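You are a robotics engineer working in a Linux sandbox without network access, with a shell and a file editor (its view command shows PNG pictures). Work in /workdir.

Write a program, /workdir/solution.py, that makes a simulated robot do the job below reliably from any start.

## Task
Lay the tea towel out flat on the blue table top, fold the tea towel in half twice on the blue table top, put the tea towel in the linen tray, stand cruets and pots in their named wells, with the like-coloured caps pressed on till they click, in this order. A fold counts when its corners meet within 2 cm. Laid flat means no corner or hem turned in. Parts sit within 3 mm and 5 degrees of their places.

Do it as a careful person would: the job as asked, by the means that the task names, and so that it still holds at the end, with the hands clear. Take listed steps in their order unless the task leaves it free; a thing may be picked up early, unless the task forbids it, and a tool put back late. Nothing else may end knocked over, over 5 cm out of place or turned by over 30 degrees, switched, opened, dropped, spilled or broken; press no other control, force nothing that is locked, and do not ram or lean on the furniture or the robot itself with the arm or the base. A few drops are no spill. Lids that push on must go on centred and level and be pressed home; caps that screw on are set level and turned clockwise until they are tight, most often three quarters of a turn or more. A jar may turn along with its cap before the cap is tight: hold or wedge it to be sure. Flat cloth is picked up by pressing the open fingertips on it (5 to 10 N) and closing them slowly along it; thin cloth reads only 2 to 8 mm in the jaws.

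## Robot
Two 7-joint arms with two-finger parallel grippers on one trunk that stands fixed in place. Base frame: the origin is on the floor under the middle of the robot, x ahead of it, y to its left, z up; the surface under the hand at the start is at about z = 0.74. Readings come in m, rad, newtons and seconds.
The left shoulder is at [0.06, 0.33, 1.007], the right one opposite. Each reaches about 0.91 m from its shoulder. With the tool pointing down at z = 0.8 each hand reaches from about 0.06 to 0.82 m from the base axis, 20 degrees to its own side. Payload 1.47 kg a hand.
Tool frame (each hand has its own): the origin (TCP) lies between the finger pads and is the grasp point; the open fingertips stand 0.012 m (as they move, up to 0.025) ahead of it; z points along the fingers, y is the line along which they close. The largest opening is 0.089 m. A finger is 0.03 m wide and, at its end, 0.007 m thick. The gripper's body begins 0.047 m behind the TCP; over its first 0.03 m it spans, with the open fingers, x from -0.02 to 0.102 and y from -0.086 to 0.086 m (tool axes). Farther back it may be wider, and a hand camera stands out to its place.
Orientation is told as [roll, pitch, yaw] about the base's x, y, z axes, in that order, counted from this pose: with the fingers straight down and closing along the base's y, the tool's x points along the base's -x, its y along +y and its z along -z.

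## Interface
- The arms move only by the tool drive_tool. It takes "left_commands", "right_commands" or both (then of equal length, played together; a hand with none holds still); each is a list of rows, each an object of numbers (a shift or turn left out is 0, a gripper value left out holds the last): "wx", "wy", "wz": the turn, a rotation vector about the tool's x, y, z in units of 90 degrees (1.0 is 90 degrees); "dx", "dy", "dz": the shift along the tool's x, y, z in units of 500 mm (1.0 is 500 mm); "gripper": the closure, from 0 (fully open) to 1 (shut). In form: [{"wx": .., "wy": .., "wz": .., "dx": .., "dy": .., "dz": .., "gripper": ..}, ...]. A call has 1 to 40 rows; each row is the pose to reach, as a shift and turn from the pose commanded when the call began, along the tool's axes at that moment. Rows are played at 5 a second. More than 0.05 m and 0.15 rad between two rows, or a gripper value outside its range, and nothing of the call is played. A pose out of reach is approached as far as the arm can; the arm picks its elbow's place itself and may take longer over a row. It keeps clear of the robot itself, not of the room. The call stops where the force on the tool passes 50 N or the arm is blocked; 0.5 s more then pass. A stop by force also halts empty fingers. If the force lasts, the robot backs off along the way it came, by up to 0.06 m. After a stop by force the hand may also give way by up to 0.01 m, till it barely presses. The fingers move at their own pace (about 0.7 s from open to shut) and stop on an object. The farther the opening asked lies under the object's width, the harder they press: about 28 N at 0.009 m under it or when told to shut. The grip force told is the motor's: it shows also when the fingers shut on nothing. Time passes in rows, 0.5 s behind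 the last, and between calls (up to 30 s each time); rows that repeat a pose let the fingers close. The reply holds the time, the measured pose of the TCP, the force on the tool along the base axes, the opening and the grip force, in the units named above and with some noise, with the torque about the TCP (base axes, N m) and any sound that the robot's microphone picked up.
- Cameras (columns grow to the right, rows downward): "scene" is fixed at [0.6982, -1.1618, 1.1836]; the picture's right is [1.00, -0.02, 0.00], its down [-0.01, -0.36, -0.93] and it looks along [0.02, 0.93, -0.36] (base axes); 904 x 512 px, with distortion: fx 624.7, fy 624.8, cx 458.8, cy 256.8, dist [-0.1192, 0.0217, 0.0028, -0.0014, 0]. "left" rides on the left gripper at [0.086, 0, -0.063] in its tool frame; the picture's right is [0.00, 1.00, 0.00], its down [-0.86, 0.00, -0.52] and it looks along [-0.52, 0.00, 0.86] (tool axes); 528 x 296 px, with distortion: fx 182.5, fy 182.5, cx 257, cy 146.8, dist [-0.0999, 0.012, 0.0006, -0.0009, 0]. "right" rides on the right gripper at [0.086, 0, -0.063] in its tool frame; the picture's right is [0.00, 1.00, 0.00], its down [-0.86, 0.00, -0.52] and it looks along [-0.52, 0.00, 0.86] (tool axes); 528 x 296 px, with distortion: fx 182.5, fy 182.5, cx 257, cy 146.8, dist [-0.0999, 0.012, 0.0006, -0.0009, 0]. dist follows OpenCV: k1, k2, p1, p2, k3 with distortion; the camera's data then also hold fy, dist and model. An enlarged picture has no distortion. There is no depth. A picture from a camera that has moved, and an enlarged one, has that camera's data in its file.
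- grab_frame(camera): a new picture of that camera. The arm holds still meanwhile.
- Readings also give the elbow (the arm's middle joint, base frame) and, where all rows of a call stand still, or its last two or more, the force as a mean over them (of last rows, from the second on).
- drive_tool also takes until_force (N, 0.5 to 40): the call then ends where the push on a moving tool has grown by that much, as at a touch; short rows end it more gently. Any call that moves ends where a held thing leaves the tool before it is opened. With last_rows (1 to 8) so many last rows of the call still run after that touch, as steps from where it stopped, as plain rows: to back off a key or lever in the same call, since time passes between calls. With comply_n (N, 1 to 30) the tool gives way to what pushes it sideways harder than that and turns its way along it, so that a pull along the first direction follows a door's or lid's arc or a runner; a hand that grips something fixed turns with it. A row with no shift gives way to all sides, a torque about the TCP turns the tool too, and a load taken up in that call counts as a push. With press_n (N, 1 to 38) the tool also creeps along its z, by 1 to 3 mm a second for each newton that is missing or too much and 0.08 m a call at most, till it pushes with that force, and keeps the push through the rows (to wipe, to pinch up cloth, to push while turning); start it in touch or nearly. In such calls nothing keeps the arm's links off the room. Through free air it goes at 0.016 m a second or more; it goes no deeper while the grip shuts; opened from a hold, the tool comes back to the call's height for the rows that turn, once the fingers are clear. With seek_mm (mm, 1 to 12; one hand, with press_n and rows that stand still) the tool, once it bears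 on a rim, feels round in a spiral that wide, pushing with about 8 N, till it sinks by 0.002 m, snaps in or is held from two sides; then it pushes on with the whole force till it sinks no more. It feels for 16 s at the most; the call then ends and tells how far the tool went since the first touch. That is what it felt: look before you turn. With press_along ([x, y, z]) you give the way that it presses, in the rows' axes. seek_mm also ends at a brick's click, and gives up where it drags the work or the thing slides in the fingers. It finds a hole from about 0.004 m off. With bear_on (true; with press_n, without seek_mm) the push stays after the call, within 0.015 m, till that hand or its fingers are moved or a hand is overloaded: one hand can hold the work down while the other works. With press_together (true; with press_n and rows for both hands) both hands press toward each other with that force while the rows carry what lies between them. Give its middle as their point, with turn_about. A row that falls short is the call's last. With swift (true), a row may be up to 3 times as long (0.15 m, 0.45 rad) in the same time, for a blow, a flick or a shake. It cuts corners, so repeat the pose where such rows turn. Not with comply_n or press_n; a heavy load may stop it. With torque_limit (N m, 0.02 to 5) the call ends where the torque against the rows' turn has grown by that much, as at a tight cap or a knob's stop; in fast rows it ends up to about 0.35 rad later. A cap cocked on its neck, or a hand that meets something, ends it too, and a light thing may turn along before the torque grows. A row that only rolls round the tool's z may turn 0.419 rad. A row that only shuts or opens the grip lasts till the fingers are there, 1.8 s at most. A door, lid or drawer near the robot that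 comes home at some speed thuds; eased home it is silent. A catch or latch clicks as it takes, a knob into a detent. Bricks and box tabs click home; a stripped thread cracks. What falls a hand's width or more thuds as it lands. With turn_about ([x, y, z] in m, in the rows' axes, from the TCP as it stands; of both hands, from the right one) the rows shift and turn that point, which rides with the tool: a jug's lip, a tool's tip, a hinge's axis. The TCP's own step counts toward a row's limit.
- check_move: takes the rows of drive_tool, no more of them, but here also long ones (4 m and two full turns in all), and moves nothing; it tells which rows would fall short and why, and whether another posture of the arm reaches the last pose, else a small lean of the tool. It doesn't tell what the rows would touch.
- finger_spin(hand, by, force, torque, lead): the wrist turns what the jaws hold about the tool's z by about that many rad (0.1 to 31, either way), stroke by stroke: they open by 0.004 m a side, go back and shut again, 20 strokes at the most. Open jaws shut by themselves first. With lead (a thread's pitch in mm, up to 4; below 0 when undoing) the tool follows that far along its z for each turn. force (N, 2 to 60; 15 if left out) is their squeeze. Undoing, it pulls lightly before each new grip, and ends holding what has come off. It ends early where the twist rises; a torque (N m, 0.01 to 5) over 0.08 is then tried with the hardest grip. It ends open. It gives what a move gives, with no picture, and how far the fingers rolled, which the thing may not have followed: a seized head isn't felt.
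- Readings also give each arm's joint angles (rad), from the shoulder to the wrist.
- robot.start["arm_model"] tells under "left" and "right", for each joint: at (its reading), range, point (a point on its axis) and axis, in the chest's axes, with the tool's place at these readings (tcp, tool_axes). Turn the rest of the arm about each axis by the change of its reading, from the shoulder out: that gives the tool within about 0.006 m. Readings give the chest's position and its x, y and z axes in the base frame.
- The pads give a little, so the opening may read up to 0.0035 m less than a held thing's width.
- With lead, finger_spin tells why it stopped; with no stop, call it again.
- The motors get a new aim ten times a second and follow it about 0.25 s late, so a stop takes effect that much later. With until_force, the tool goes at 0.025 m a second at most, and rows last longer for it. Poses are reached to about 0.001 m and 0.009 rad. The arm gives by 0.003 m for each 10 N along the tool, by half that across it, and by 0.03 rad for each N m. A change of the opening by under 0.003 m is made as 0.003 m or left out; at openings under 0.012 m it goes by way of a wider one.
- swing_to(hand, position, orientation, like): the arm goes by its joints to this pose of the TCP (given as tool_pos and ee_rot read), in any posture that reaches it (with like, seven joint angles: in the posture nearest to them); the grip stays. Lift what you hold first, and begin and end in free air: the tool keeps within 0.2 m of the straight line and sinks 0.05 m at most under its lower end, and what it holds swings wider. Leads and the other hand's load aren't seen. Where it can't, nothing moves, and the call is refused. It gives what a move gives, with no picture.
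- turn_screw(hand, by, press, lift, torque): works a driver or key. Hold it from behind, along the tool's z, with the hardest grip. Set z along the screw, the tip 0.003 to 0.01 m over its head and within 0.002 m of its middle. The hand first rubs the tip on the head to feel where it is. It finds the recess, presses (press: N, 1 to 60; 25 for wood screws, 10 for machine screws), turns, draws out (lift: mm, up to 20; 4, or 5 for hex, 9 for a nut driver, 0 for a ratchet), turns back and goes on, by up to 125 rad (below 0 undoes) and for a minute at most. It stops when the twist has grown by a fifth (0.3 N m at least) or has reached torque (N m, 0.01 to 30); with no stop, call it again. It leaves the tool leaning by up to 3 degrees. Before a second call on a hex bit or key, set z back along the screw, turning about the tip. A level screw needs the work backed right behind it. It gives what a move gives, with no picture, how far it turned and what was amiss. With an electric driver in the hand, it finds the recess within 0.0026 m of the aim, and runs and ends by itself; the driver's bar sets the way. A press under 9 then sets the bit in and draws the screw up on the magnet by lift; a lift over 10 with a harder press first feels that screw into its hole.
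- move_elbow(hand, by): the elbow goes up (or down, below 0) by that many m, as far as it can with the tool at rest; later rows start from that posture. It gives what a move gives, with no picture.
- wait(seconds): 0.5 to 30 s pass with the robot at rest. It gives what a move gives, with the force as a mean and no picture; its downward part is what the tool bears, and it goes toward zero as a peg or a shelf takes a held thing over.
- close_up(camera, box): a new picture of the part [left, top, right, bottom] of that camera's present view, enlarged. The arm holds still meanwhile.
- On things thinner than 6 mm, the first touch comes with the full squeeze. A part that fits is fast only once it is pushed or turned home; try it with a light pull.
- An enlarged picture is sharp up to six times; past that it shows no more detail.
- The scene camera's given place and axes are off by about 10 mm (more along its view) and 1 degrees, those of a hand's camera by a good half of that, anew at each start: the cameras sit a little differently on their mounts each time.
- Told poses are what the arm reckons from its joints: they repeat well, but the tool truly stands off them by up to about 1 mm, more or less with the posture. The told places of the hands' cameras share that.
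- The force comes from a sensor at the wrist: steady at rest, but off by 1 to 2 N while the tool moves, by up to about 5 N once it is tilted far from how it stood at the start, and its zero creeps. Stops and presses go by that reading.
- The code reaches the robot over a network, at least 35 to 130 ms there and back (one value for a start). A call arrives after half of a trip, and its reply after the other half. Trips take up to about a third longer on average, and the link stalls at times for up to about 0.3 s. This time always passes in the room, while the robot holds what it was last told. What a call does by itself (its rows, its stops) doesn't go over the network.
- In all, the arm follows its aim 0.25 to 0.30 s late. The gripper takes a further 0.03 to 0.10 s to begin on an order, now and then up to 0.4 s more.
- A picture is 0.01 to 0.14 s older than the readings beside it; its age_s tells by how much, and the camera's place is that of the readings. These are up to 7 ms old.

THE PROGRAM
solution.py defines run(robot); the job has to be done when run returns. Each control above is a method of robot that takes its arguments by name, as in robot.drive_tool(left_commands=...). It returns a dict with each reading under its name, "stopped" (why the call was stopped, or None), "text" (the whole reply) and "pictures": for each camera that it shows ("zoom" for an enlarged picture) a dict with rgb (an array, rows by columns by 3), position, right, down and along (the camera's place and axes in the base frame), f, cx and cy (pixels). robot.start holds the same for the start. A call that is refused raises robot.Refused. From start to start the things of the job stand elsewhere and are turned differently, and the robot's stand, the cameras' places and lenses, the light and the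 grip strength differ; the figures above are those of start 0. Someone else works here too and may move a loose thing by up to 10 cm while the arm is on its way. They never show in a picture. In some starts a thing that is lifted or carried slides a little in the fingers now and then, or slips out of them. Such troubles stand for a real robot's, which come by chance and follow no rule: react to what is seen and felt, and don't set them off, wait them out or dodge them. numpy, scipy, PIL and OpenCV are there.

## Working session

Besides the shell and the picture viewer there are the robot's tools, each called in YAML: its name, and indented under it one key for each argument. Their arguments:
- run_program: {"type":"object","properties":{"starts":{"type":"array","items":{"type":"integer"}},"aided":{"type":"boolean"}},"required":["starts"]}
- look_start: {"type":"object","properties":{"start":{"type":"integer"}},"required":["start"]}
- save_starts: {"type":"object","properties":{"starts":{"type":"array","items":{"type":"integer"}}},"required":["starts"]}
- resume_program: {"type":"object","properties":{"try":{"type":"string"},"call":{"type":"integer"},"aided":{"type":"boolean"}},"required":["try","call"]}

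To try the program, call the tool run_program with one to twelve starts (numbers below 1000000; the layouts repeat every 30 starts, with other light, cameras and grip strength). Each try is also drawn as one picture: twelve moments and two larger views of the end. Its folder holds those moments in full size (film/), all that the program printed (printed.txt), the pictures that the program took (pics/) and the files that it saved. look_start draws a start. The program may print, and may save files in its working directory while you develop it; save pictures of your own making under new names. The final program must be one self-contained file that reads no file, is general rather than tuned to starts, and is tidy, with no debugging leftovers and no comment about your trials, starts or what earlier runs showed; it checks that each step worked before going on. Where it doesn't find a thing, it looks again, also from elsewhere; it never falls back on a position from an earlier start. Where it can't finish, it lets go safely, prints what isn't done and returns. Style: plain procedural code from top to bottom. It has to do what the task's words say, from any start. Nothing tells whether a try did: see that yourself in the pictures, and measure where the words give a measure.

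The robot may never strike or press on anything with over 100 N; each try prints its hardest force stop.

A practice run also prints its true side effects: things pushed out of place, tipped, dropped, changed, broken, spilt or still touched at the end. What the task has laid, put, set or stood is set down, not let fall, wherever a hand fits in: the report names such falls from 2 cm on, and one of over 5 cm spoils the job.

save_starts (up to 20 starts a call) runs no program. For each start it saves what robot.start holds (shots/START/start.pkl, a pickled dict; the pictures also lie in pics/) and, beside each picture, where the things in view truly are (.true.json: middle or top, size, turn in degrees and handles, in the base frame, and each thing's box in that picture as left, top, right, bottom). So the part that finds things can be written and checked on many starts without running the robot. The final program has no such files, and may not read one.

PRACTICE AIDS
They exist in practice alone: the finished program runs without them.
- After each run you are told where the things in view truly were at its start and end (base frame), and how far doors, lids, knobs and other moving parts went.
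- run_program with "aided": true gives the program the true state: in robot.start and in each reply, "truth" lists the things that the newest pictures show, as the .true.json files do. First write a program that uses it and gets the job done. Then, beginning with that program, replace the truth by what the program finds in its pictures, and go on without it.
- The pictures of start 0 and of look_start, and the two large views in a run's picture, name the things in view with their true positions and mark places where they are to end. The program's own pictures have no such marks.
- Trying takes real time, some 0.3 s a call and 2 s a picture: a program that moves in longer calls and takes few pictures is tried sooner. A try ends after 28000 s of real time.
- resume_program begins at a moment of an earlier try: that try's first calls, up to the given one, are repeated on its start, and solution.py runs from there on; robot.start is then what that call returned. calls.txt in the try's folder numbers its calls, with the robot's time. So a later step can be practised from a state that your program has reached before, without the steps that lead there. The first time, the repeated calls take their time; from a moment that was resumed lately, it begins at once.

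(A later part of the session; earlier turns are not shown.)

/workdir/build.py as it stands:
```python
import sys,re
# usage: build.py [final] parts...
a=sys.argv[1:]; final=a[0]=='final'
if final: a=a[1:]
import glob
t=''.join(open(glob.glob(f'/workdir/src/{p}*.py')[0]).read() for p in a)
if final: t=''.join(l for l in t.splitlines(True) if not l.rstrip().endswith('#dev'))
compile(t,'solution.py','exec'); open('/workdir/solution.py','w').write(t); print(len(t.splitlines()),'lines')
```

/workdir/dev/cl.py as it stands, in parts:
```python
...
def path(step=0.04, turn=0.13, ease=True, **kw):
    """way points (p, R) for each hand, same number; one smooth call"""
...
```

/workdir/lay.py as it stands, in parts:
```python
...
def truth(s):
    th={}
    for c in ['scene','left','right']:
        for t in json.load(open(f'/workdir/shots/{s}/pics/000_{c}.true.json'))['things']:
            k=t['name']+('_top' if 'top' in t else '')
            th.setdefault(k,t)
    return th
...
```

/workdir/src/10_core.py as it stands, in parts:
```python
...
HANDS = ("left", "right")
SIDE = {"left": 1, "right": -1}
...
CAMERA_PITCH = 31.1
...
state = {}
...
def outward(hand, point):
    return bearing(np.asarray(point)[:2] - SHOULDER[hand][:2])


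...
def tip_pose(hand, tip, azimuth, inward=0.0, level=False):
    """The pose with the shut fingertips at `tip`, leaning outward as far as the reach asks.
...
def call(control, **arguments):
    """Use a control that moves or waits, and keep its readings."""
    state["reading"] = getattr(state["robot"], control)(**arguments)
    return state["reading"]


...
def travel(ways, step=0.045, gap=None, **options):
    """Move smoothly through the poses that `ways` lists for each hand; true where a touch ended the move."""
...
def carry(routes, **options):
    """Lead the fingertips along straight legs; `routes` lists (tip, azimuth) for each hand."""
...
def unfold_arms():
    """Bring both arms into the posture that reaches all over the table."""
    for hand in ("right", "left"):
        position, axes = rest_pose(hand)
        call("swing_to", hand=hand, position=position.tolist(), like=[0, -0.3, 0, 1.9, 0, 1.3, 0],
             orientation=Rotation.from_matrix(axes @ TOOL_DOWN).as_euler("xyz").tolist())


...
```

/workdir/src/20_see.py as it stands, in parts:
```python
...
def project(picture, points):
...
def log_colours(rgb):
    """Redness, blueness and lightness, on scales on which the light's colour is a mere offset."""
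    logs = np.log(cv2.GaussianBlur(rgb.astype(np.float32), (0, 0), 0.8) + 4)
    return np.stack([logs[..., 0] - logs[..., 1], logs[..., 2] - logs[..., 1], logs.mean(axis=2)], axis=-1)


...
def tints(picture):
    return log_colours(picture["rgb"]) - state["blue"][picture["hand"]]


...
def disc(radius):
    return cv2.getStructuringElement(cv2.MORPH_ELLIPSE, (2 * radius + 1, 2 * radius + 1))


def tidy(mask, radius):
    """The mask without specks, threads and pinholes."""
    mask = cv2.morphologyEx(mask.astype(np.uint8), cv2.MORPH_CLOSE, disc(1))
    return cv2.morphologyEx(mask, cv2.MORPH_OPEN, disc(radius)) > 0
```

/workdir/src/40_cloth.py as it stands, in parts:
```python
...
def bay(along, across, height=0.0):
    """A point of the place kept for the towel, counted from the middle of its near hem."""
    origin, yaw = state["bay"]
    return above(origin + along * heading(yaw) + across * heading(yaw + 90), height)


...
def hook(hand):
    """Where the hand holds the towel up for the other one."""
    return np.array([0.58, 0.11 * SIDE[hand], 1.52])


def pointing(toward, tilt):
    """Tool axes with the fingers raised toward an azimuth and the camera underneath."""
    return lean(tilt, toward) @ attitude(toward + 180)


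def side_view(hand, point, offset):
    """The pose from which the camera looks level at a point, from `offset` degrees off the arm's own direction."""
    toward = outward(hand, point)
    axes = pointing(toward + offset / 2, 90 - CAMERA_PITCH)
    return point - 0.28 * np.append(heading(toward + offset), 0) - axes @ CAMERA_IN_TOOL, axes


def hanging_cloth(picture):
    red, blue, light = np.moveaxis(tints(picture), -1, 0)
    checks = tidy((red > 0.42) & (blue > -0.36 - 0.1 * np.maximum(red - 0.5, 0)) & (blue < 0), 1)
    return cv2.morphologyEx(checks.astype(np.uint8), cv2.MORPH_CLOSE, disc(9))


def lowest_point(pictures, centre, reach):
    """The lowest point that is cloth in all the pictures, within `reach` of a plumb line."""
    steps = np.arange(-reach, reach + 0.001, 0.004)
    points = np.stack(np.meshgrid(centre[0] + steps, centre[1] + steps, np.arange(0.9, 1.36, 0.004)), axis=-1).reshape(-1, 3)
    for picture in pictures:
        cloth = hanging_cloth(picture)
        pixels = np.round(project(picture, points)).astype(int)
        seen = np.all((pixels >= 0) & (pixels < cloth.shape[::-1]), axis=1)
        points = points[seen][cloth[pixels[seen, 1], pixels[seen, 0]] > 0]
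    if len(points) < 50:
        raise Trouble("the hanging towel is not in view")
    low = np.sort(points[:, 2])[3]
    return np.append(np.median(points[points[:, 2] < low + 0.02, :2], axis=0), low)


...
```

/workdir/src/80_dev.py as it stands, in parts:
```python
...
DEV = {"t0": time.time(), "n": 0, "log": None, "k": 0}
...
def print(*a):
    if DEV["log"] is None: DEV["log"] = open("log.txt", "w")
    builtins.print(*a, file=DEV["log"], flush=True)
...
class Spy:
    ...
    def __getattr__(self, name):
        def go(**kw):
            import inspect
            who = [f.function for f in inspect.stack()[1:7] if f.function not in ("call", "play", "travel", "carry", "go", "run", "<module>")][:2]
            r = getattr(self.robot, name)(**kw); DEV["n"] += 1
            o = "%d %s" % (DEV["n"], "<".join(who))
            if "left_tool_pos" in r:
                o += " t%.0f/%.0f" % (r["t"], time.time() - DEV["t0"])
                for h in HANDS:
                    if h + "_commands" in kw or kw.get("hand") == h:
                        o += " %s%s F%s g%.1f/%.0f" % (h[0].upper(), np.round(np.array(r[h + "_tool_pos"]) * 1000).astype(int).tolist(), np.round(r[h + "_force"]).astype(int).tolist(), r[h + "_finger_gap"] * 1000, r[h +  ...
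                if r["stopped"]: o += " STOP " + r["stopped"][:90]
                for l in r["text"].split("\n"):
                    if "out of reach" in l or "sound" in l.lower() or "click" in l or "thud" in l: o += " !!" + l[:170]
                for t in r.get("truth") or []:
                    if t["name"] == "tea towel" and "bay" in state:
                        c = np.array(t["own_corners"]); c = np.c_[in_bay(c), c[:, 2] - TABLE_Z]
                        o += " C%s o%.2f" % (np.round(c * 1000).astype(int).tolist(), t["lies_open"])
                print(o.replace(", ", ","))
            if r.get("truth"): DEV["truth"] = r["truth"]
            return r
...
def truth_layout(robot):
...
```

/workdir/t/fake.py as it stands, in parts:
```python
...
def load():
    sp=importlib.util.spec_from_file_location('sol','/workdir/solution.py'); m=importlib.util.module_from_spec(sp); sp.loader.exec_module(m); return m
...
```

View /workdir/v.png

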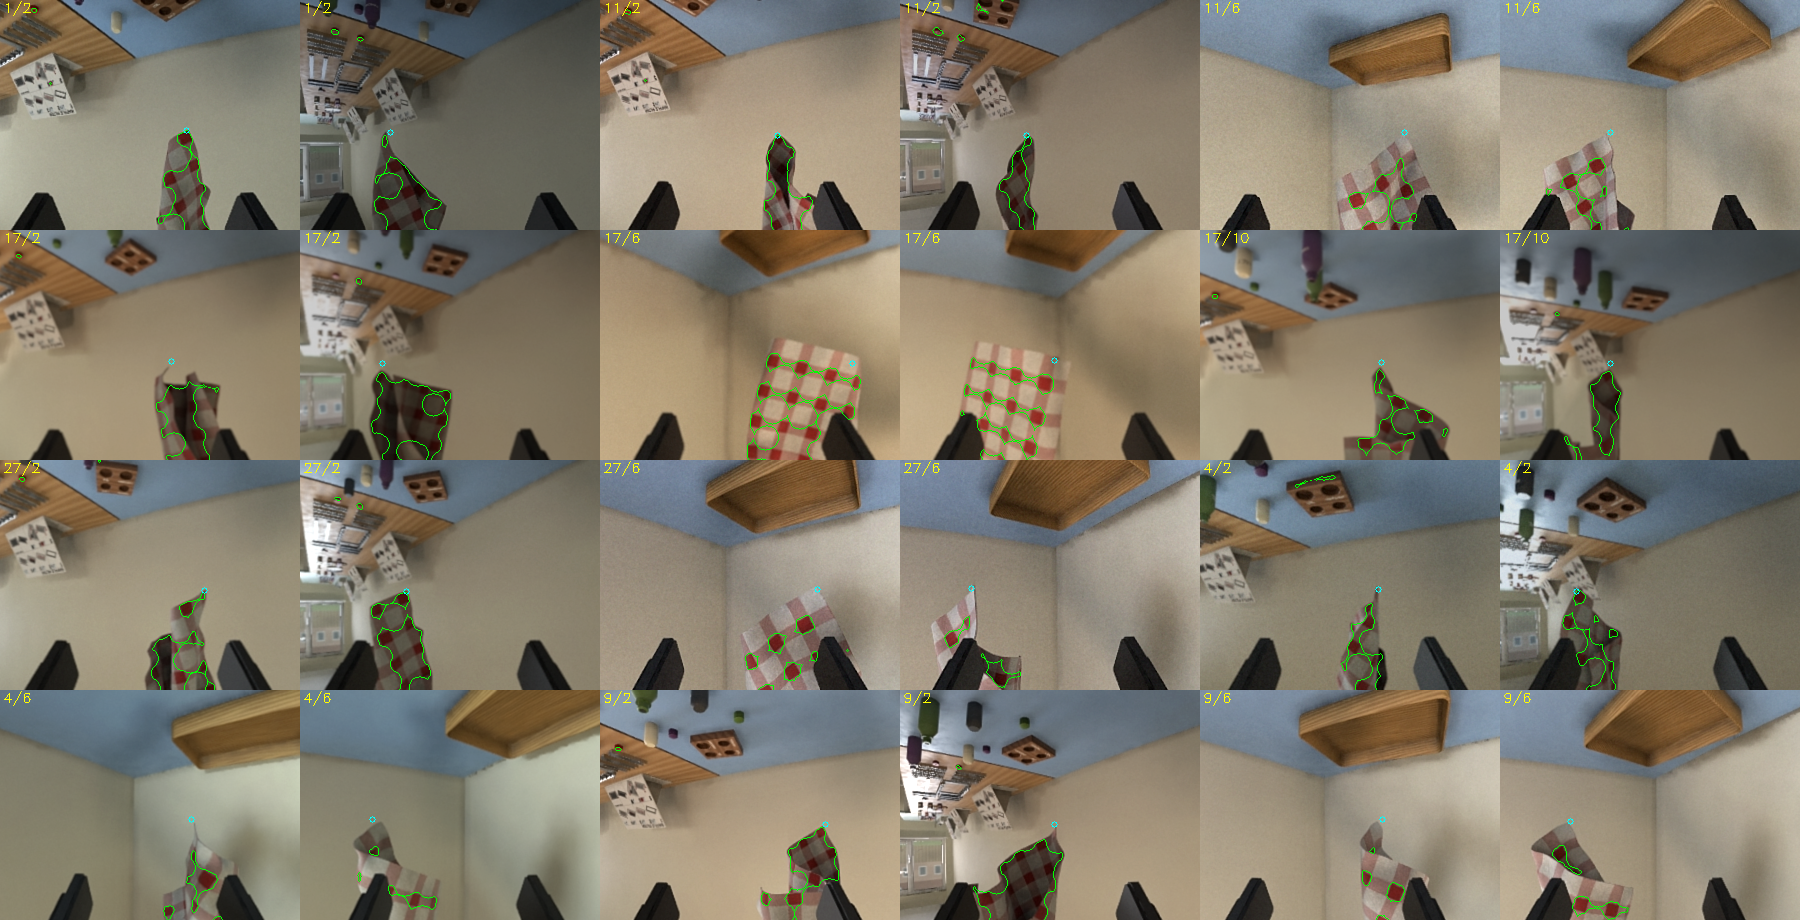

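View /workdir/runs/013_start9/film.png

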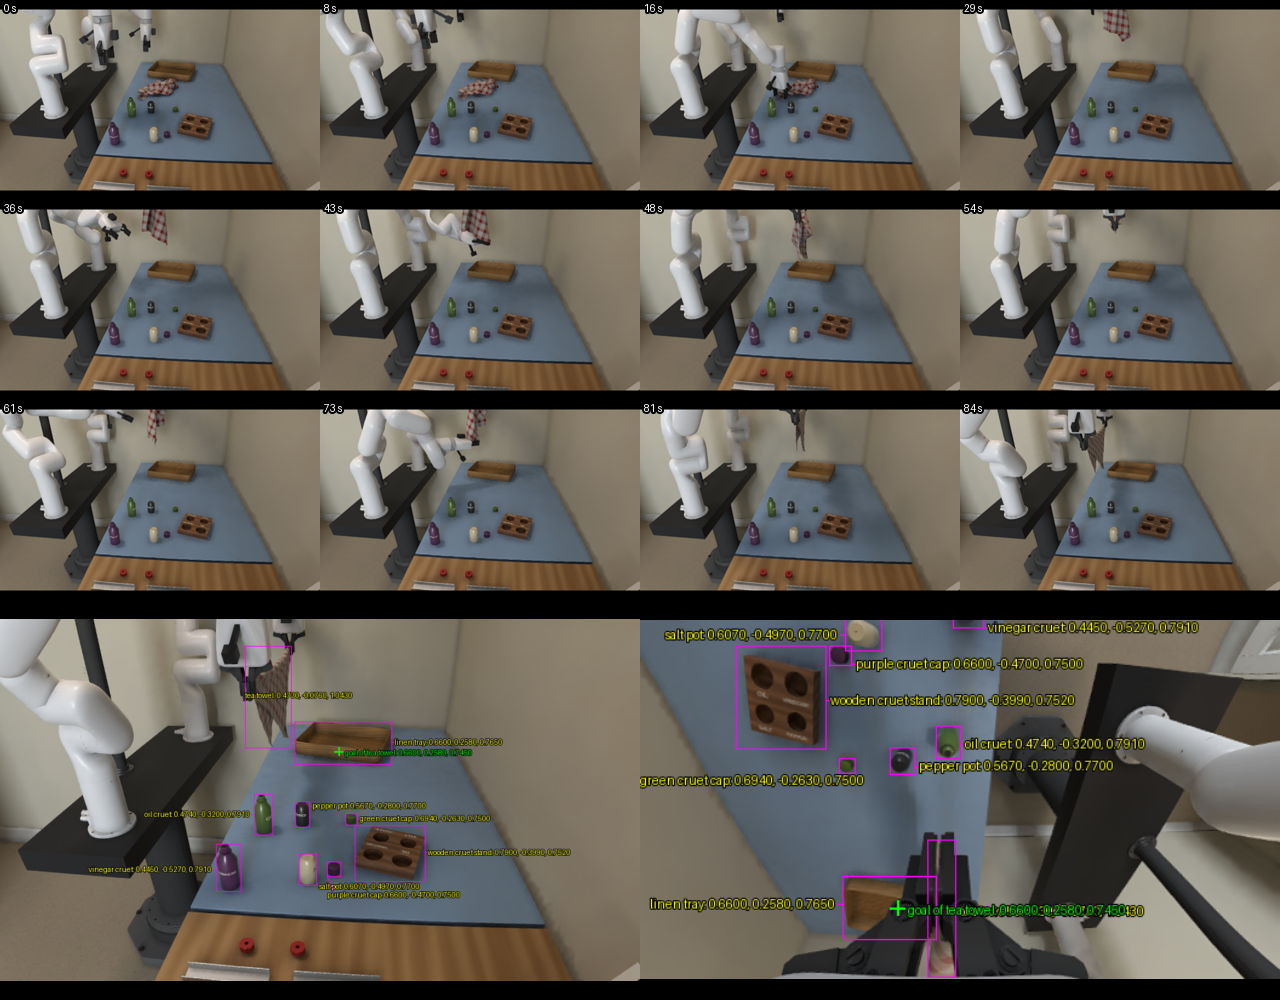

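```bash
cd /workdir && cat > t/hang2.py <<'E'
import pickle,glob,sys,cv2,numpy as np
sys.path.insert(0,'/workdir/t'); from fake import load
m=load(); m.state['mount']={h:np.zeros(6) for h in m.HANDS}
ims=[]
for f in sorted(glob.glob('/workdir/runs/013_*/shots.pkl')):
    S=pickle.load(open(f,'rb'))
    for i in range(2,len(S),4):
        for p in S[i:i+2]:
            m.state['blue']={p['hand']:p['blue']}
            t=m.tints(p); w=np.median(t[90:190,140:380].reshape(-1,3),axis=0); t=t-w
            M=t[...,0]+0.7*t[...,1]
            im=cv2.applyColorMap(np.clip((M+0.1)/0.4*255,0,255).astype(np.uint8),cv2.COLORMAP_JET)
            c=min(next(t for t in p['truth'] if t['name']=='tea towel')['own_corners'],key=lambda c:c[2])
            u=m.project(p,np.array(c)).astype(int); cv2.circle(im,tuple(map(int,u)),3,(255,255,255),1)
            im=im[60:220,130:390].copy(); cv2.putText(im,f.split('start')[1].split('/')[0]+'/%d %.2f %.2f'%(i,w[0],w[1]),(3,12),0,.45,(255,255,255)); ims.append(im)
while len(ims)%6: ims.append(ims[0]*0)
cv2.imwrite('/workdir/v.png',np.vstack([np.hstack(ims[i:i+6]) for i in range(0,len(ims),6)]))
E
python3 t/hang2.py
python3 - <<'E'
p='/workdir/src/80_dev.py'; t=open(p).read()
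t=t.replace('''r[h + "_grip_force"])
''','''r[h + "_grip_force"])
                        if DEV.get("joints") or (h == "left" and r["left_elbow"][1] > 0.39): o += " E%s J%s" % (np.round(np.array(r[h + "_elbow"]) * 1000).astype(int).tolist(), np.round(np.degrees(r[h + "_joint angles"])).astype(int).tolist())
''')
open(p,'w').write(t)
E
cat > src/92_dry.py <<'E'
def run(robot):
    state.update(robot=Spy(robot), reading=robot.start, mount={hand: np.zeros(6) for hand in HANDS})
    truth_layout(robot); DEV["joints"] = 1
    print(np.degrees(robot.start["arm_model"]["left"]["range"]))
    unfold_arms()
    h = "left"
    def roll(deg):
        n = math.ceil(abs(deg) / 23)
        call("drive_tool", **{h + "_commands": [{"wz": deg * (i + 1) / n / 90} for i in range(n)]})
    try:
        print("combined"); carry({h: [(np.array([0.42, 0.30, 1.15]), 130)]})
        call("move_elbow", hand=h, by=0.3)
        carry({h: [(np.array([0.42, 0.30, 1.15]), 0)]})
        call("move_elbow", hand=h, by=0.3)
        print("roll"); roll(-130)
        for z in (1.12, 1.0):
            for o in (-25, 25): travel({h: [side_view(h, np.array([0.58, -0.11, z]), o)]})
        c = np.array([0.55, -0.1, 1.0]); axes = pointing(outward(h, c), 85)
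        travel({h: [(c - 0.11 * axes[:, 2], axes)]}); travel({h: [(c, axes)]})
        travel({h: [tip_pose(h, bay(0.2, 0.24, 0.45), 90)]})
        carry({h: [(hook(h), 90)]})
        travel({h: [tip_pose(h, bay(0.2, 0.24, 0.45), 90)]})
        call("move_elbow", hand=h, by=0.3)
        for s in [(0.04, 0.33), (0.23, 0.14), (0.31, 0.11)]:
            carry({h: [(bay(s[0], 0.28, s[1]), 90)]})
        call("move_elbow", hand=h, by=0.3)
    except (Trouble, robot.Refused) as trouble:
        print("TROUBLE", trouble)
E
python3 build.py 10 20 40 80 92
```

```text
731 lines
```

View /workdir/v.png

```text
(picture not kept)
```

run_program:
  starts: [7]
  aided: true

```text
start 7: the program ran to its end; ended at 51 s after 21 calls; force stops 0; side effects: none; picture: runs/014_start7/film.png
truly, at the start (base frame, m): tea towel middle [0.634, 0.037, 0.758], its own corners [[0.765, 0.062, 0.741], [0.675, 0.086, 0.741], [0.514, -0.063, 0.777], [0.531, -0.071, 0.758]], 22% lying open; blue table top top [0.78, 0.05, 0.74], turned 90.0 degrees; linen tray top [0.695, 0.412, 0.745], turned -174.0 degrees; wooden cruet stand middle [0.734, -0.323, 0.752], turned -91.0 degrees; oil cruet middle [0.601, -0.362, 0.791], turned 176.0 degrees; vinegar cruet middle [0.496, -0.307, 0.791], turned 77.0 degrees; salt pot middle [0.538, -0.413, 0.77], turned -29.0 degrees; pepper pot middle [0.613, -0.167, 0.77], turned -3.0 degrees; green cruet cap middle [0.635, -0.446, 0.75], turned 177.0 degrees; purple cruet cap middle [0.73, -0.172, 0.75], turned 51.0 degrees; red thumb nut middle [0.57, -0.59, 0.748], turned 90.0 degrees; red thumb nut middle [0.66, -0.59, 0.748], turned 90.0 degrees; silver trough middle [0.55, -0.653, 0.748], turned -90.0 degrees
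truly, at the end (base frame, m): tea towel middle [0.634, 0.037, 0.758], its own corners [[0.765, 0.062, 0.741], [0.675, 0.086, 0.741], [0.514, -0.063, 0.777], [0.531, -0.071, 0.758]], 22% lying open; blue table top top [0.78, 0.05, 0.74], turned 90.0 degrees; linen tray top [0.695, 0.412, 0.745], turned -174.0 degrees; wooden cruet stand middle [0.734, -0.323, 0.752], turned -91.0 degrees; oil cruet middle [0.601, -0.362, 0.791], turned 176.0 degrees; vinegar cruet middle [0.496, -0.307, 0.791], turned 77.0 degrees; salt pot middle [0.538, -0.413, 0.77], turned -29.0 degrees; pepper pot middle [0.613, -0.167, 0.77], turned -3.0 degrees; green cruet cap middle [0.635, -0.446, 0.75], turned 177.0 degrees; purple cruet cap middle [0.73, -0.172, 0.75], turned 51.0 degrees; linen tray middle [0.695, 0.412, 0.765], turned -174.0 degrees
```

```bash
cd /workdir && sed 's/ C\[\[.*//; s/ F\[[^]]*\] g[^ ]*//' runs/014_start7/log.txt | cut -c1-200
```

```text
bay (np.float64(0.04699999999986064), array([0.46, 0.06]), 0) (0.43500000000000005, -0.49500000000000005)
[[-175.  175.]
 [-116.  118.]
 [-175.  175.]
 [  -3.  181.]
 [-175.  175.]
 [ -95.  178.]
 [-175.  175.]]
1 unfold_arms<_run_code t5/8 R[420,-360,1120] E[-21,-321,1293] J[-6,-26,1,118,1,83,-5]
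2 unfold_arms<_run_code t8/14 L[420,360,1120] E[-21,320,1293] J[-6,-26,1,118,1,83,-6]
combined
3  t13/20 L[420,299,1174] E[16,285,1298] J[-26,-21,23,101,8,98,126]
4 _run_code<_run_module_as_main t14/21 L[420,299,1174] E[16,285,1298] J[-26,-21,23,101,8,98,126] !!left hand out of reach,approached as far as the arm can: row 1
5  t18/28 L[420,300,1175] E[15,320,1301] J[-4,-19,7,101,2,98,3]
6 _run_code<_run_module_as_main t19/29 L[420,300,1175] E[15,320,1301] J[-4,-19,7,101,2,98,3] !!left hand out of reach,approached as far as the arm can: row 1
roll
7 roll<_run_code t21/33 L[420,300,1176] E[17,289,1299] J[-25,-20,22,101,7,98,127]
8 _run_code t23/36 L[522,66,1161] E[-6,298,1295] J[-7,-23,26,127,70,38,104]
9 _run_code t25/38 L[398,-82,1162] E[-129,203,1198] J[-22,-54,63,129,56,27,168]
10 _run_code t27/41 L[523,65,1041] E[35,304,1302] J[-3,-14,28,136,92,28,78]
11 _run_code t29/44 L[396,-83,1041] E[-23,216,1269] J[-32,-26,92,118,141,-18,77]
12 _run_code t31/46 L[468,-28,1010] E[-98,123,1151] J[-41,-62,84,146,170,47,68]
13 _run_code t32/49 L[549,-100,1000] E[-14,72,1136] J[-63,-63,96,124,172,44,68]
14 _run_code t36/53 L[651,300,1214] E[218,221,1234] J[-129,-40,86,61,52,98,70]
15  t39/57 L[558,119,1529] E[105,203,1272] J[-90,-31,57,57,69,73,89]
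16 _run_code t41/61 L[653,302,1214] E[217,226,1237] J[-130,-38,90,60,50,97,71]
17 _run_code<_run_module_as_main t43/64 L[653,302,1214] E[217,225,1237] J[-130,-38,89,60,50,97,71] !!left hand out of reach,approached as far as the arm can: row 1
18  t45/67 L[499,340,1095] E[132,158,1239] J[-98,-42,66,101,38,97,57]
19  t48/71 L[690,339,905] E[288,200,1147] J[-140,-58,107,75,55,84,62]
20  t49/73 L[767,341,875] E[324,234,1104] J[-150,-67,112,59,61,78,66]
21 _run_code<_run_module_as_main t51/75 L[768,340,876] E[315,307,1159] J[-171,-50,164,62,14,63,83] !!left hand out of reach,approached as far as the arm can: row 1
```

```bash
cd /workdir
python3 - <<'E'
p='/workdir/src/40_cloth.py'; t=open(p).read()
t=t.replace('''    toward = outward(hand, point)
    axes = pointing(toward + offset / 2, 90 - CAMERA_PITCH)''','''    toward = -90 * SIDE[hand]
    axes = pointing(toward + offset / 2, 90 - CAMERA_PITCH)''')
t=t.replace("np.array([0.58, 0.11 * SIDE[hand], 1.52])","np.array([0.54, 0.09 * SIDE[hand], 1.52])")
open(p,'w').write(t)
E
cat > src/92_dry.py <<'E'
def run(robot):
    state.update(robot=Spy(robot), reading=robot.start, mount={hand: np.zeros(6) for hand in HANDS})
    truth_layout(robot); DEV["joints"] = 1
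    unfold_arms()
    h = "left"
    try:
      for rep in range(2):
        carry({h: [(np.array([0.45, 0.25, 1.15]), 90)]})
        for z, o in ((1.12, -25), (1.12, 25), (1.0, 25), (1.0, -25)): travel({h: [side_view(h, np.array([0.54, -0.09, z]), o)]})
        c = np.array([0.5 + 0.1 * rep, -0.1, 1.0]); axes = pointing(-90, 85)
        travel({h: [(c - 0.11 * axes[:, 2], axes), (c, axes)]})
        travel({h: [tip_pose(h, bay(0.1, 0.24, 0.45), 90)]})
        carry({h: [(hook(h), 90)]})
        travel({h: [tip_pose(h, bay(0.1, 0.24, 0.45), 90)]})
      for s in [(0.04, 0.33), (0.31, 0.11)]:
            carry({h: [(bay(s[0], 0.22, s[1]), 90)]})
    except (Trouble, robot.Refused) as trouble:
        print("TROUBLE", trouble)
E
python3 build.py 10 20 40 80 92
```

```text
721 lines
```

run_program:
  starts: [7]
  aided: true

```text
start 7: the program ran to its end; ended at 56 s after 22 calls; force stops 0; side effects: none; picture: runs/015_start7/film.png
truly, at the start (base frame, m): tea towel middle [0.634, 0.037, 0.758], its own corners [[0.765, 0.062, 0.741], [0.675, 0.086, 0.741], [0.514, -0.063, 0.777], [0.531, -0.071, 0.758]], 22% lying open; blue table top top [0.78, 0.05, 0.74], turned 90.0 degrees; linen tray top [0.695, 0.412, 0.745], turned -174.0 degrees; wooden cruet stand middle [0.734, -0.323, 0.752], turned -91.0 degrees; oil cruet middle [0.601, -0.362, 0.791], turned 176.0 degrees; vinegar cruet middle [0.496, -0.307, 0.791], turned 77.0 degrees; salt pot middle [0.538, -0.413, 0.77], turned -29.0 degrees; pepper pot middle [0.613, -0.167, 0.77], turned -3.0 degrees; green cruet cap middle [0.635, -0.446, 0.75], turned 177.0 degrees; purple cruet cap middle [0.73, -0.172, 0.75], turned 51.0 degrees; red thumb nut middle [0.57, -0.59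, 0.748], turned 90.0 degrees; red thumb nut middle [0.66, -0.59, 0.748], turned 90.0 degrees; silver trough middle [0.55, -0.653, 0.748], turned -90.0 degrees
truly, at the end (base frame, m): tea towel middle [0.634, 0.037, 0.758], its own corners [[0.765, 0.062, 0.741], [0.675, 0.086, 0.741], [0.514, -0.063, 0.777], [0.531, -0.071, 0.758]], 22% lying open; blue table top top [0.78, 0.05, 0.74], turned 90.0 degrees; linen tray top [0.695, 0.412, 0.745], turned -174.0 degrees; wooden cruet stand middle [0.734, -0.323, 0.752], turned -91.0 degrees; oil cruet middle [0.601, -0.362, 0.791], turned 176.0 degrees; vinegar cruet middle [0.496, -0.307, 0.791], turned 77.0 degrees; salt pot middle [0.538, -0.413, 0.77], turned -29.0 degrees; pepper pot middle [0.613, -0.167, 0.77], turned -3.0 degrees; green cruet cap middle [0.635, -0.446, 0.75], turned 177.0 degrees; purple cruet cap middle [0.73, -0.172, 0.75], turned 51.0 degrees; linen tray middle [0.695, 0.412, 0.765], turned -174.0 degrees
```

```bash
cd /workdir && sed 's/ C\[\[.*//; s/ F\[[^]]*\] g[^ ]*//; s/_run_[a-z_<]*//' runs/015_start7/log.txt | tail -n +10 | cut -c1-200
```

```text
9  t25/32 L[559,301,1214] E[172,343,1283] J[-21,13,31,61,-7,105,98]
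10  t28/37 L[521,100,1530] E[72,303,1303] J[-15,-8,34,61,10,60,112]
11  t31/41 L[561,299,1215] E[173,342,1282] J[-19,13,29,61,-7,105,98]
12  t32/44 L[449,250,1175] E[45,299,1303] J[-21,-14,27,95,6,97,96]
13  t35/47 L[637,67,1160] E[273,354,1214] J[-15,37,36,58,38,88,92]
14  t37/50 L[444,67,1161] E[-27,256,1282] J[-27,-31,30,128,76,76,86]
15  t39/53 L[442,68,1040] E[-7,261,1289] J[-27,-26,37,141,83,67,70]
16  t41/55 L[638,68,1041] E[270,367,1215] J[-19,37,37,77,39,76,78]
17  t43/58 L[600,-100,1001] E[290,353,1194] J[-16,44,51,97,76,47,51]
18  t46/64 L[558,301,1215] E[172,342,1283] J[-20,13,30,61,-7,105,98]
19  t49/68 L[520,99,1529] E[68,299,1303] J[-20,-9,38,62,13,59,110]
20  t52/73 L[557,299,1215] E[172,341,1283] J[-19,13,29,61,-6,105,98]
21  t53/75 L[500,280,1095] E[76,311,1304] J[-22,-8,26,103,3,83,94]
22  t56/78 L[767,280,873] E[320,349,1151] J[-9,52,23,61,-20,64,103]
```

```bash
cd /workdir && python3 room.py 2>&1 | awk '{print}' | cut -c1-120; python3 - <<'E'
p='/workdir/src/40_cloth.py'; t=open(p).read()
a=t.index("def hanging_cloth"); b=t.index("def lowest_point")
t=t[:a]+'''def hanging_cloth(picture):
    """Where a level view shows the towel's red stripes, and what lies between them, against the walls."""
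    colours = log_colours(picture["rgb"])
    colours -= np.median(colours[90:190, 140:380].reshape(-1, 3), axis=0)
    stripes = tidy(colours[..., 0] + 0.7 * colours[..., 1] > 0.13, 1)
    return cv2.dilate(cv2.morphologyEx(stripes.astype(np.uint8), cv2.MORPH_CLOSE, disc(12)), disc(2))


'''+t[b:]
open(p,'w').write(t)
E
python3 build.py 10 20 40 80 90; cat > t/hang3.py <<'E'
import pickle,glob,sys,cv2,numpy as np,time
sys.path.insert(0,'/workdir/t'); from fake import load
m=load(); m.state['mount']={h:np.zeros(6) for h in m.HANDS}
for f in sorted(glob.glob('/workdir/runs/%s/shots.pkl'%sys.argv[1])):
    S=[p for p in pickle.load(open(f,'rb')) if 'plumb' in p]
    for i in range(0,len(S),4):
        C=np.array(next(t for t in S[i+3]['truth'] if t['name']=='tea towel')['own_corners']); k=np.argmin(C[:,2])
        print(f.split('start')[1].split('/')[0],i,'corner',k,*[np.round(1000*(m.lowest_point(P,S[i]['plumb'],.14)-C[k])) for P in (S[i:i+2],S[i+2:i+4],S[i:i+4])])
E
python3 t/hang3.py '013_*'
```

```text
0 edge 0.385 yc -0.05 [ 0.018 12.    -0.02 ] [-0.046 12.    -0.03 ] tray room left 0.063 stand dist 0.64
1 edge 0.385 yc 0.05 [0.066 0.    0.095] [0.02 0.   0.08] tray room left 0.022 stand dist 0.72
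2 edge 0.335 yc 0.00 [ 0.128  0.    -0.035] [ 0.078  0.    -0.045] tray room left 0.030 stand dist 0.68
3 edge 0.385 yc 0.00 [ 0.079 21.    -0.04 ] [ 1.4e-02  2.1e+01 -5.5e-02] tray room left 0.020 stand dist 0.75
4 edge 0.335 yc -0.05 [ 0.049  0.    -0.005] [-0.016  0.    -0.005] tray room left 0.028 stand dist 0.62
5 edge 0.235 yc 0.05 [ 0.085 24.    -0.085] [ 0.024  0.    -0.09 ] tray room left 0.086 stand dist 0.62
6 edge 0.285 yc 0.10 [0.065 3.    0.055] [ 0.054  0.    -0.3  ] tray room left 0.070 stand dist 0.69
7 edge 0.435 yc 0.05 [0.109 6.    0.02 ] [0.043 3.    0.01 ] tray room left 0.047 stand dist 0.67
8 edge 0.285 yc 0.10 [0.049 3.    0.095] [0.068 0.    0.005] tray room left 0.095 stand dist 0.72
9 edge 0.385 yc -0.05 [ 0.048  0.    -0.105] [ 0.016  0.    -0.12 ] tray room left 0.084 stand dist 0.73
10 edge 0.385 yc 0.05 [ 0.083 18.    -0.06 ] [ 0.024  0.    -0.11 ] tray room left 0.126 stand dist 0.76
11 edge 0.385 yc 0.00 [ 0.121 -6.    -0.03 ] [ 0.059  0.    -0.04 ] tray room left 0.039 stand dist 0.61
12 edge 0.335 yc -0.05 [ 0.09  21.    -0.185] [ 0.078  0.    -0.3  ] tray room left 0.093 stand dist 0.77
13 edge 0.385 yc 0.00 [0.085 0.    0.015] [0.02  0.    0.015] tray room left 0.035 stand dist 0.66
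14 edge 0.335 yc 0.10 [0.126 3.    0.075] [0.064 3.    0.07 ] tray room left 0.031 stand dist 0.61
15 edge 0.335 yc -0.05 [ 0.116 24.    -0.135] [ 0.051 24.    -0.15 ] tray room left 0.041 stand dist 0.65
16 edge 0.335 yc 0.00 [ 0.094 21.    -0.085] [ 0.053  0.    -0.3  ] tray room left 0.046 stand dist 0.76
17 edge 0.385 yc -0.05 [ 0.066  3.    -0.085] [ 0.048  0.    -0.3  ] tray room left 0.103 stand dist 0.79
18 edge 0.285 yc -0.05 [ 0.1    6.    -0.145] [ 0.039  3.    -0.15 ] tray room left 0.129 stand dist 0.61
19 edge 0.285 yc -0.05 [ 0.026  3.    -0.125] [ 0.003  0.    -0.155] tray room left 0.085 stand dist 0.64
20 edge 0.235 yc 0.05 [ 0.054  0.    -0.035] [ 0.024  0.    -0.3  ] tray room left 0.102 stand dist 0.60
21 edge 0.285 yc 0.10 [0.101 3.    0.095] [0.057 0.    0.08 ] tray room left 0.037 stand dist 0.65
22 edge 0.335 yc 0.10 [ 0.053 -6.     0.06 ] [0.019 0.    0.04 ] tray room left 0.072 stand dist 0.65
23 edge 0.335 yc 0.05 [ 0.031  0.    -0.04 ] [ 0.036  0.    -0.075] tray room left 0.116 stand dist 0.72
24 no table
25 edge 0.285 yc 0.00 [0.051 9.    0.02 ] [ 0.077  0.    -0.3  ] tray room left 0.041 stand dist 0.73
26 edge 0.285 yc 0.05 [ 0.054 -6.    -0.055] [-0.012  0.    -0.055] tray room left 0.133 stand dist 0.47
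27 edge 0.385 yc -0.05 [ 0.06  3.   -0.11] [ 0.026  0.    -0.13 ] tray room left 0.125 stand dist 0.74
28 edge 0.285 yc 0.00 [ 0.042  3.    -0.03 ] [ 0.003  0.    -0.045] tray room left 0.113 stand dist 0.65
29 edge 0.335 yc -0.05 [-6.0e-03  2.7e+01 -7.5e-02] [ 0.027  0.    -0.3  ] tray room left 0.111 stand dist 0.71
722 lines
1 0 corner 0 [ -13.  -61. -253.] [  71.  -21. -253.] [ -21.  -21. -177.]
11 0 corner 0 [ -98.  -98. -282.] [ -62. -106. -270.] [ 2.  2. -2.]
11 4 corner 2 [66. 19.  1.] [  2. -21.  17.] [ 10. -13.  17.]
17 0 corner 0 [ 121.  -92. -270.] [ 145. -108. -270.] [ 133. -104. -270.]
17 4 corner 3 [109. -15. -29.] [133.  17. -37.] [109. -15. -29.]
17 8 corner 0 [  77.  -93. -118.] [ -67.  -89. -106.] [-3. -5. 10.]
27 0 corner 0 [  15. -141. -274.] [  43. -157. -274.] [  23. -157. -274.]
27 4 corner 2 [38. -8. 12.] [18. -8. 12.] [26. -8. 12.]
4 0 corner 0 [  27.  -50. -108.] [-95. -30. -92.] [ 13. -10.   4.]
4 4 corner 2 [-5. 11. 26.] [-9.  3. 30.] [-9.  3. 30.]
9 0 corner 0 [ -51. -155. -137.] [-135. -179. -137.] [  5. -23.   7.]
9 4 corner 2 [12. -7. 17.] [  8. -11.  17.] [12. -9. 17.]
```

```bash
cd /workdir && python3 - <<'E'
p='/workdir/src/40_cloth.py'; t=open(p).read()
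t=t.replace('''    stripes = tidy(colours[..., 0] + 0.7 * colours[..., 1] > 0.13, 1)
    return cv2.dilate(cv2.morphologyEx(stripes.astype(np.uint8), cv2.MORPH_CLOSE, disc(12)), disc(2))
''','''    red, blue = colours[..., 0], colours[..., 1]
    stripes = tidy((red + 0.7 * blue > 0.13) & (red > 0.1) & (blue > -0.07 - 0.1 * red) & (blue < 0.2), 1)
    labels, count = ndimage.label(cv2.dilate(stripes.astype(np.uint8), disc(5)))
    sizes = ndimage.sum(stripes & (red > 0.5), labels, range(count + 1))
    stripes &= labels == np.argmax(sizes)
    return cv2.dilate(cv2.morphologyEx(stripes.astype(np.uint8), cv2.MORPH_CLOSE, disc(12)), disc(2))
''')
open(p,'w').write(t)
E
python3 build.py 10 20 40 80 90; python3 t/hang3.py '013_*'; python3 - <<'E'
import sys; sys.path.insert(0,'/workdir')
from lay import truth
print({k:(v.get('top'),v.get('centre'),v.get('yaw')) for k,v in truth(24).items() if 'tray' in k or 'table' in k or 'stand' in k or 'towel' in k})
E
```

```text
726 lines
1 0 corner 0 [-5. -5.  3.] [-5. -5. -1.] [-5. -5.  3.]
11 0 corner 0 [-6.  6. -2.] [ 2. -2. -2.] [ 2.  2. -2.]
11 4 corner 2 [54. 15.  1.] [  2. -21.  17.] [  6. -13.  17.]
17 0 corner 0 [ 1. 28. 10.] [29.  4. 18.] [17. 16. 18.]
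17 4 corner 3 [109. -15. -29.] [133.  21. -37.] [109. -15. -29.]
17 8 corner 0 [ 1. -9.  6.] [-7. -1. 10.] [-3. -5. 10.]
27 0 corner 0 [-13.  -5.   2.] [-5. -9. -2.] [-13.  -5.   2.]
27 4 corner 2 [42. -8. 16.] [30. 16. 68.] [46. 24. 76.]
4 0 corner 0 [ 17. -14.   4.] [  9. -10.   0.] [ 13. -10.   4.]
4 4 corner 2 [-1. 23. 30.] [-9. 27. 50.] [-9. 27. 50.]
9 0 corner 0 [ 21. -39.   7.] [  5. -19.   7.] [  5. -23.   7.]
9 4 corner 2 [12. -7. 17.] [  8. -11.  17.] [ 12. -11.  21.]
{'tea towel': (None, [0.613, -0.078, 0.758], None), 'linen tray_top': ([0.678, 0.289, 0.745], None, 168.0), 'wooden cruet stand': (None, [0.796, -0.339, 0.752], 105.0)}
```

```bash
cd /workdir && python3 - <<'E'
p='/workdir/src/40_cloth.py'; t=open(p).read()
t=t.replace('''    sizes = ndimage.sum(stripes & (red > 0.5), labels, range(count + 1))
    stripes &= labels == np.argmax(sizes)
''','''    stripes &= ndimage.maximum(np.indices(labels.shape)[0], labels, range(count + 1))[labels] > 140
''')
open(p,'w').write(t)
E
python3 build.py 10 20 40 80 90; python3 t/hang3.py '013_*'
```

```text
725 lines
1 0 corner 0 [-5. -5.  3.] [-5. -5. -1.] [-5. -5.  3.]
11 0 corner 0 [-6.  6. -2.] [ 2. -2. -2.] [ 2.  2. -2.]
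11 4 corner 2 [54. 15.  1.] [  2. -21.  17.] [  6. -13.  17.]
17 0 corner 0 [ 1. 28. 10.] [29.  4. 18.] [17. 16. 18.]
17 4 corner 3 [109. -15. -29.] [133.  21. -37.] [109. -15. -29.]
17 8 corner 0 [ 1. -9.  6.] [-7. -1. 10.] [-3. -5. 10.]
27 0 corner 0 [-13.  -5.   2.] [-5. -9. -2.] [-13.  -5.   2.]
27 4 corner 2 [42. -8. 16.] [18. -8. 12.] [30. -8. 16.]
4 0 corner 0 [ 17. -14.   4.] [  9. -10.   0.] [ 13. -10.   4.]
4 4 corner 2 [-1. 23. 30.] [-9.  3. 30.] [-5. 19. 34.]
9 0 corner 0 [ 21. -39.   7.] [  5. -19.   7.] [  5. -23.   7.]
9 4 corner 2 [12. -7. 17.] [  8. -11.  17.] [ 12. -11.  21.]
```

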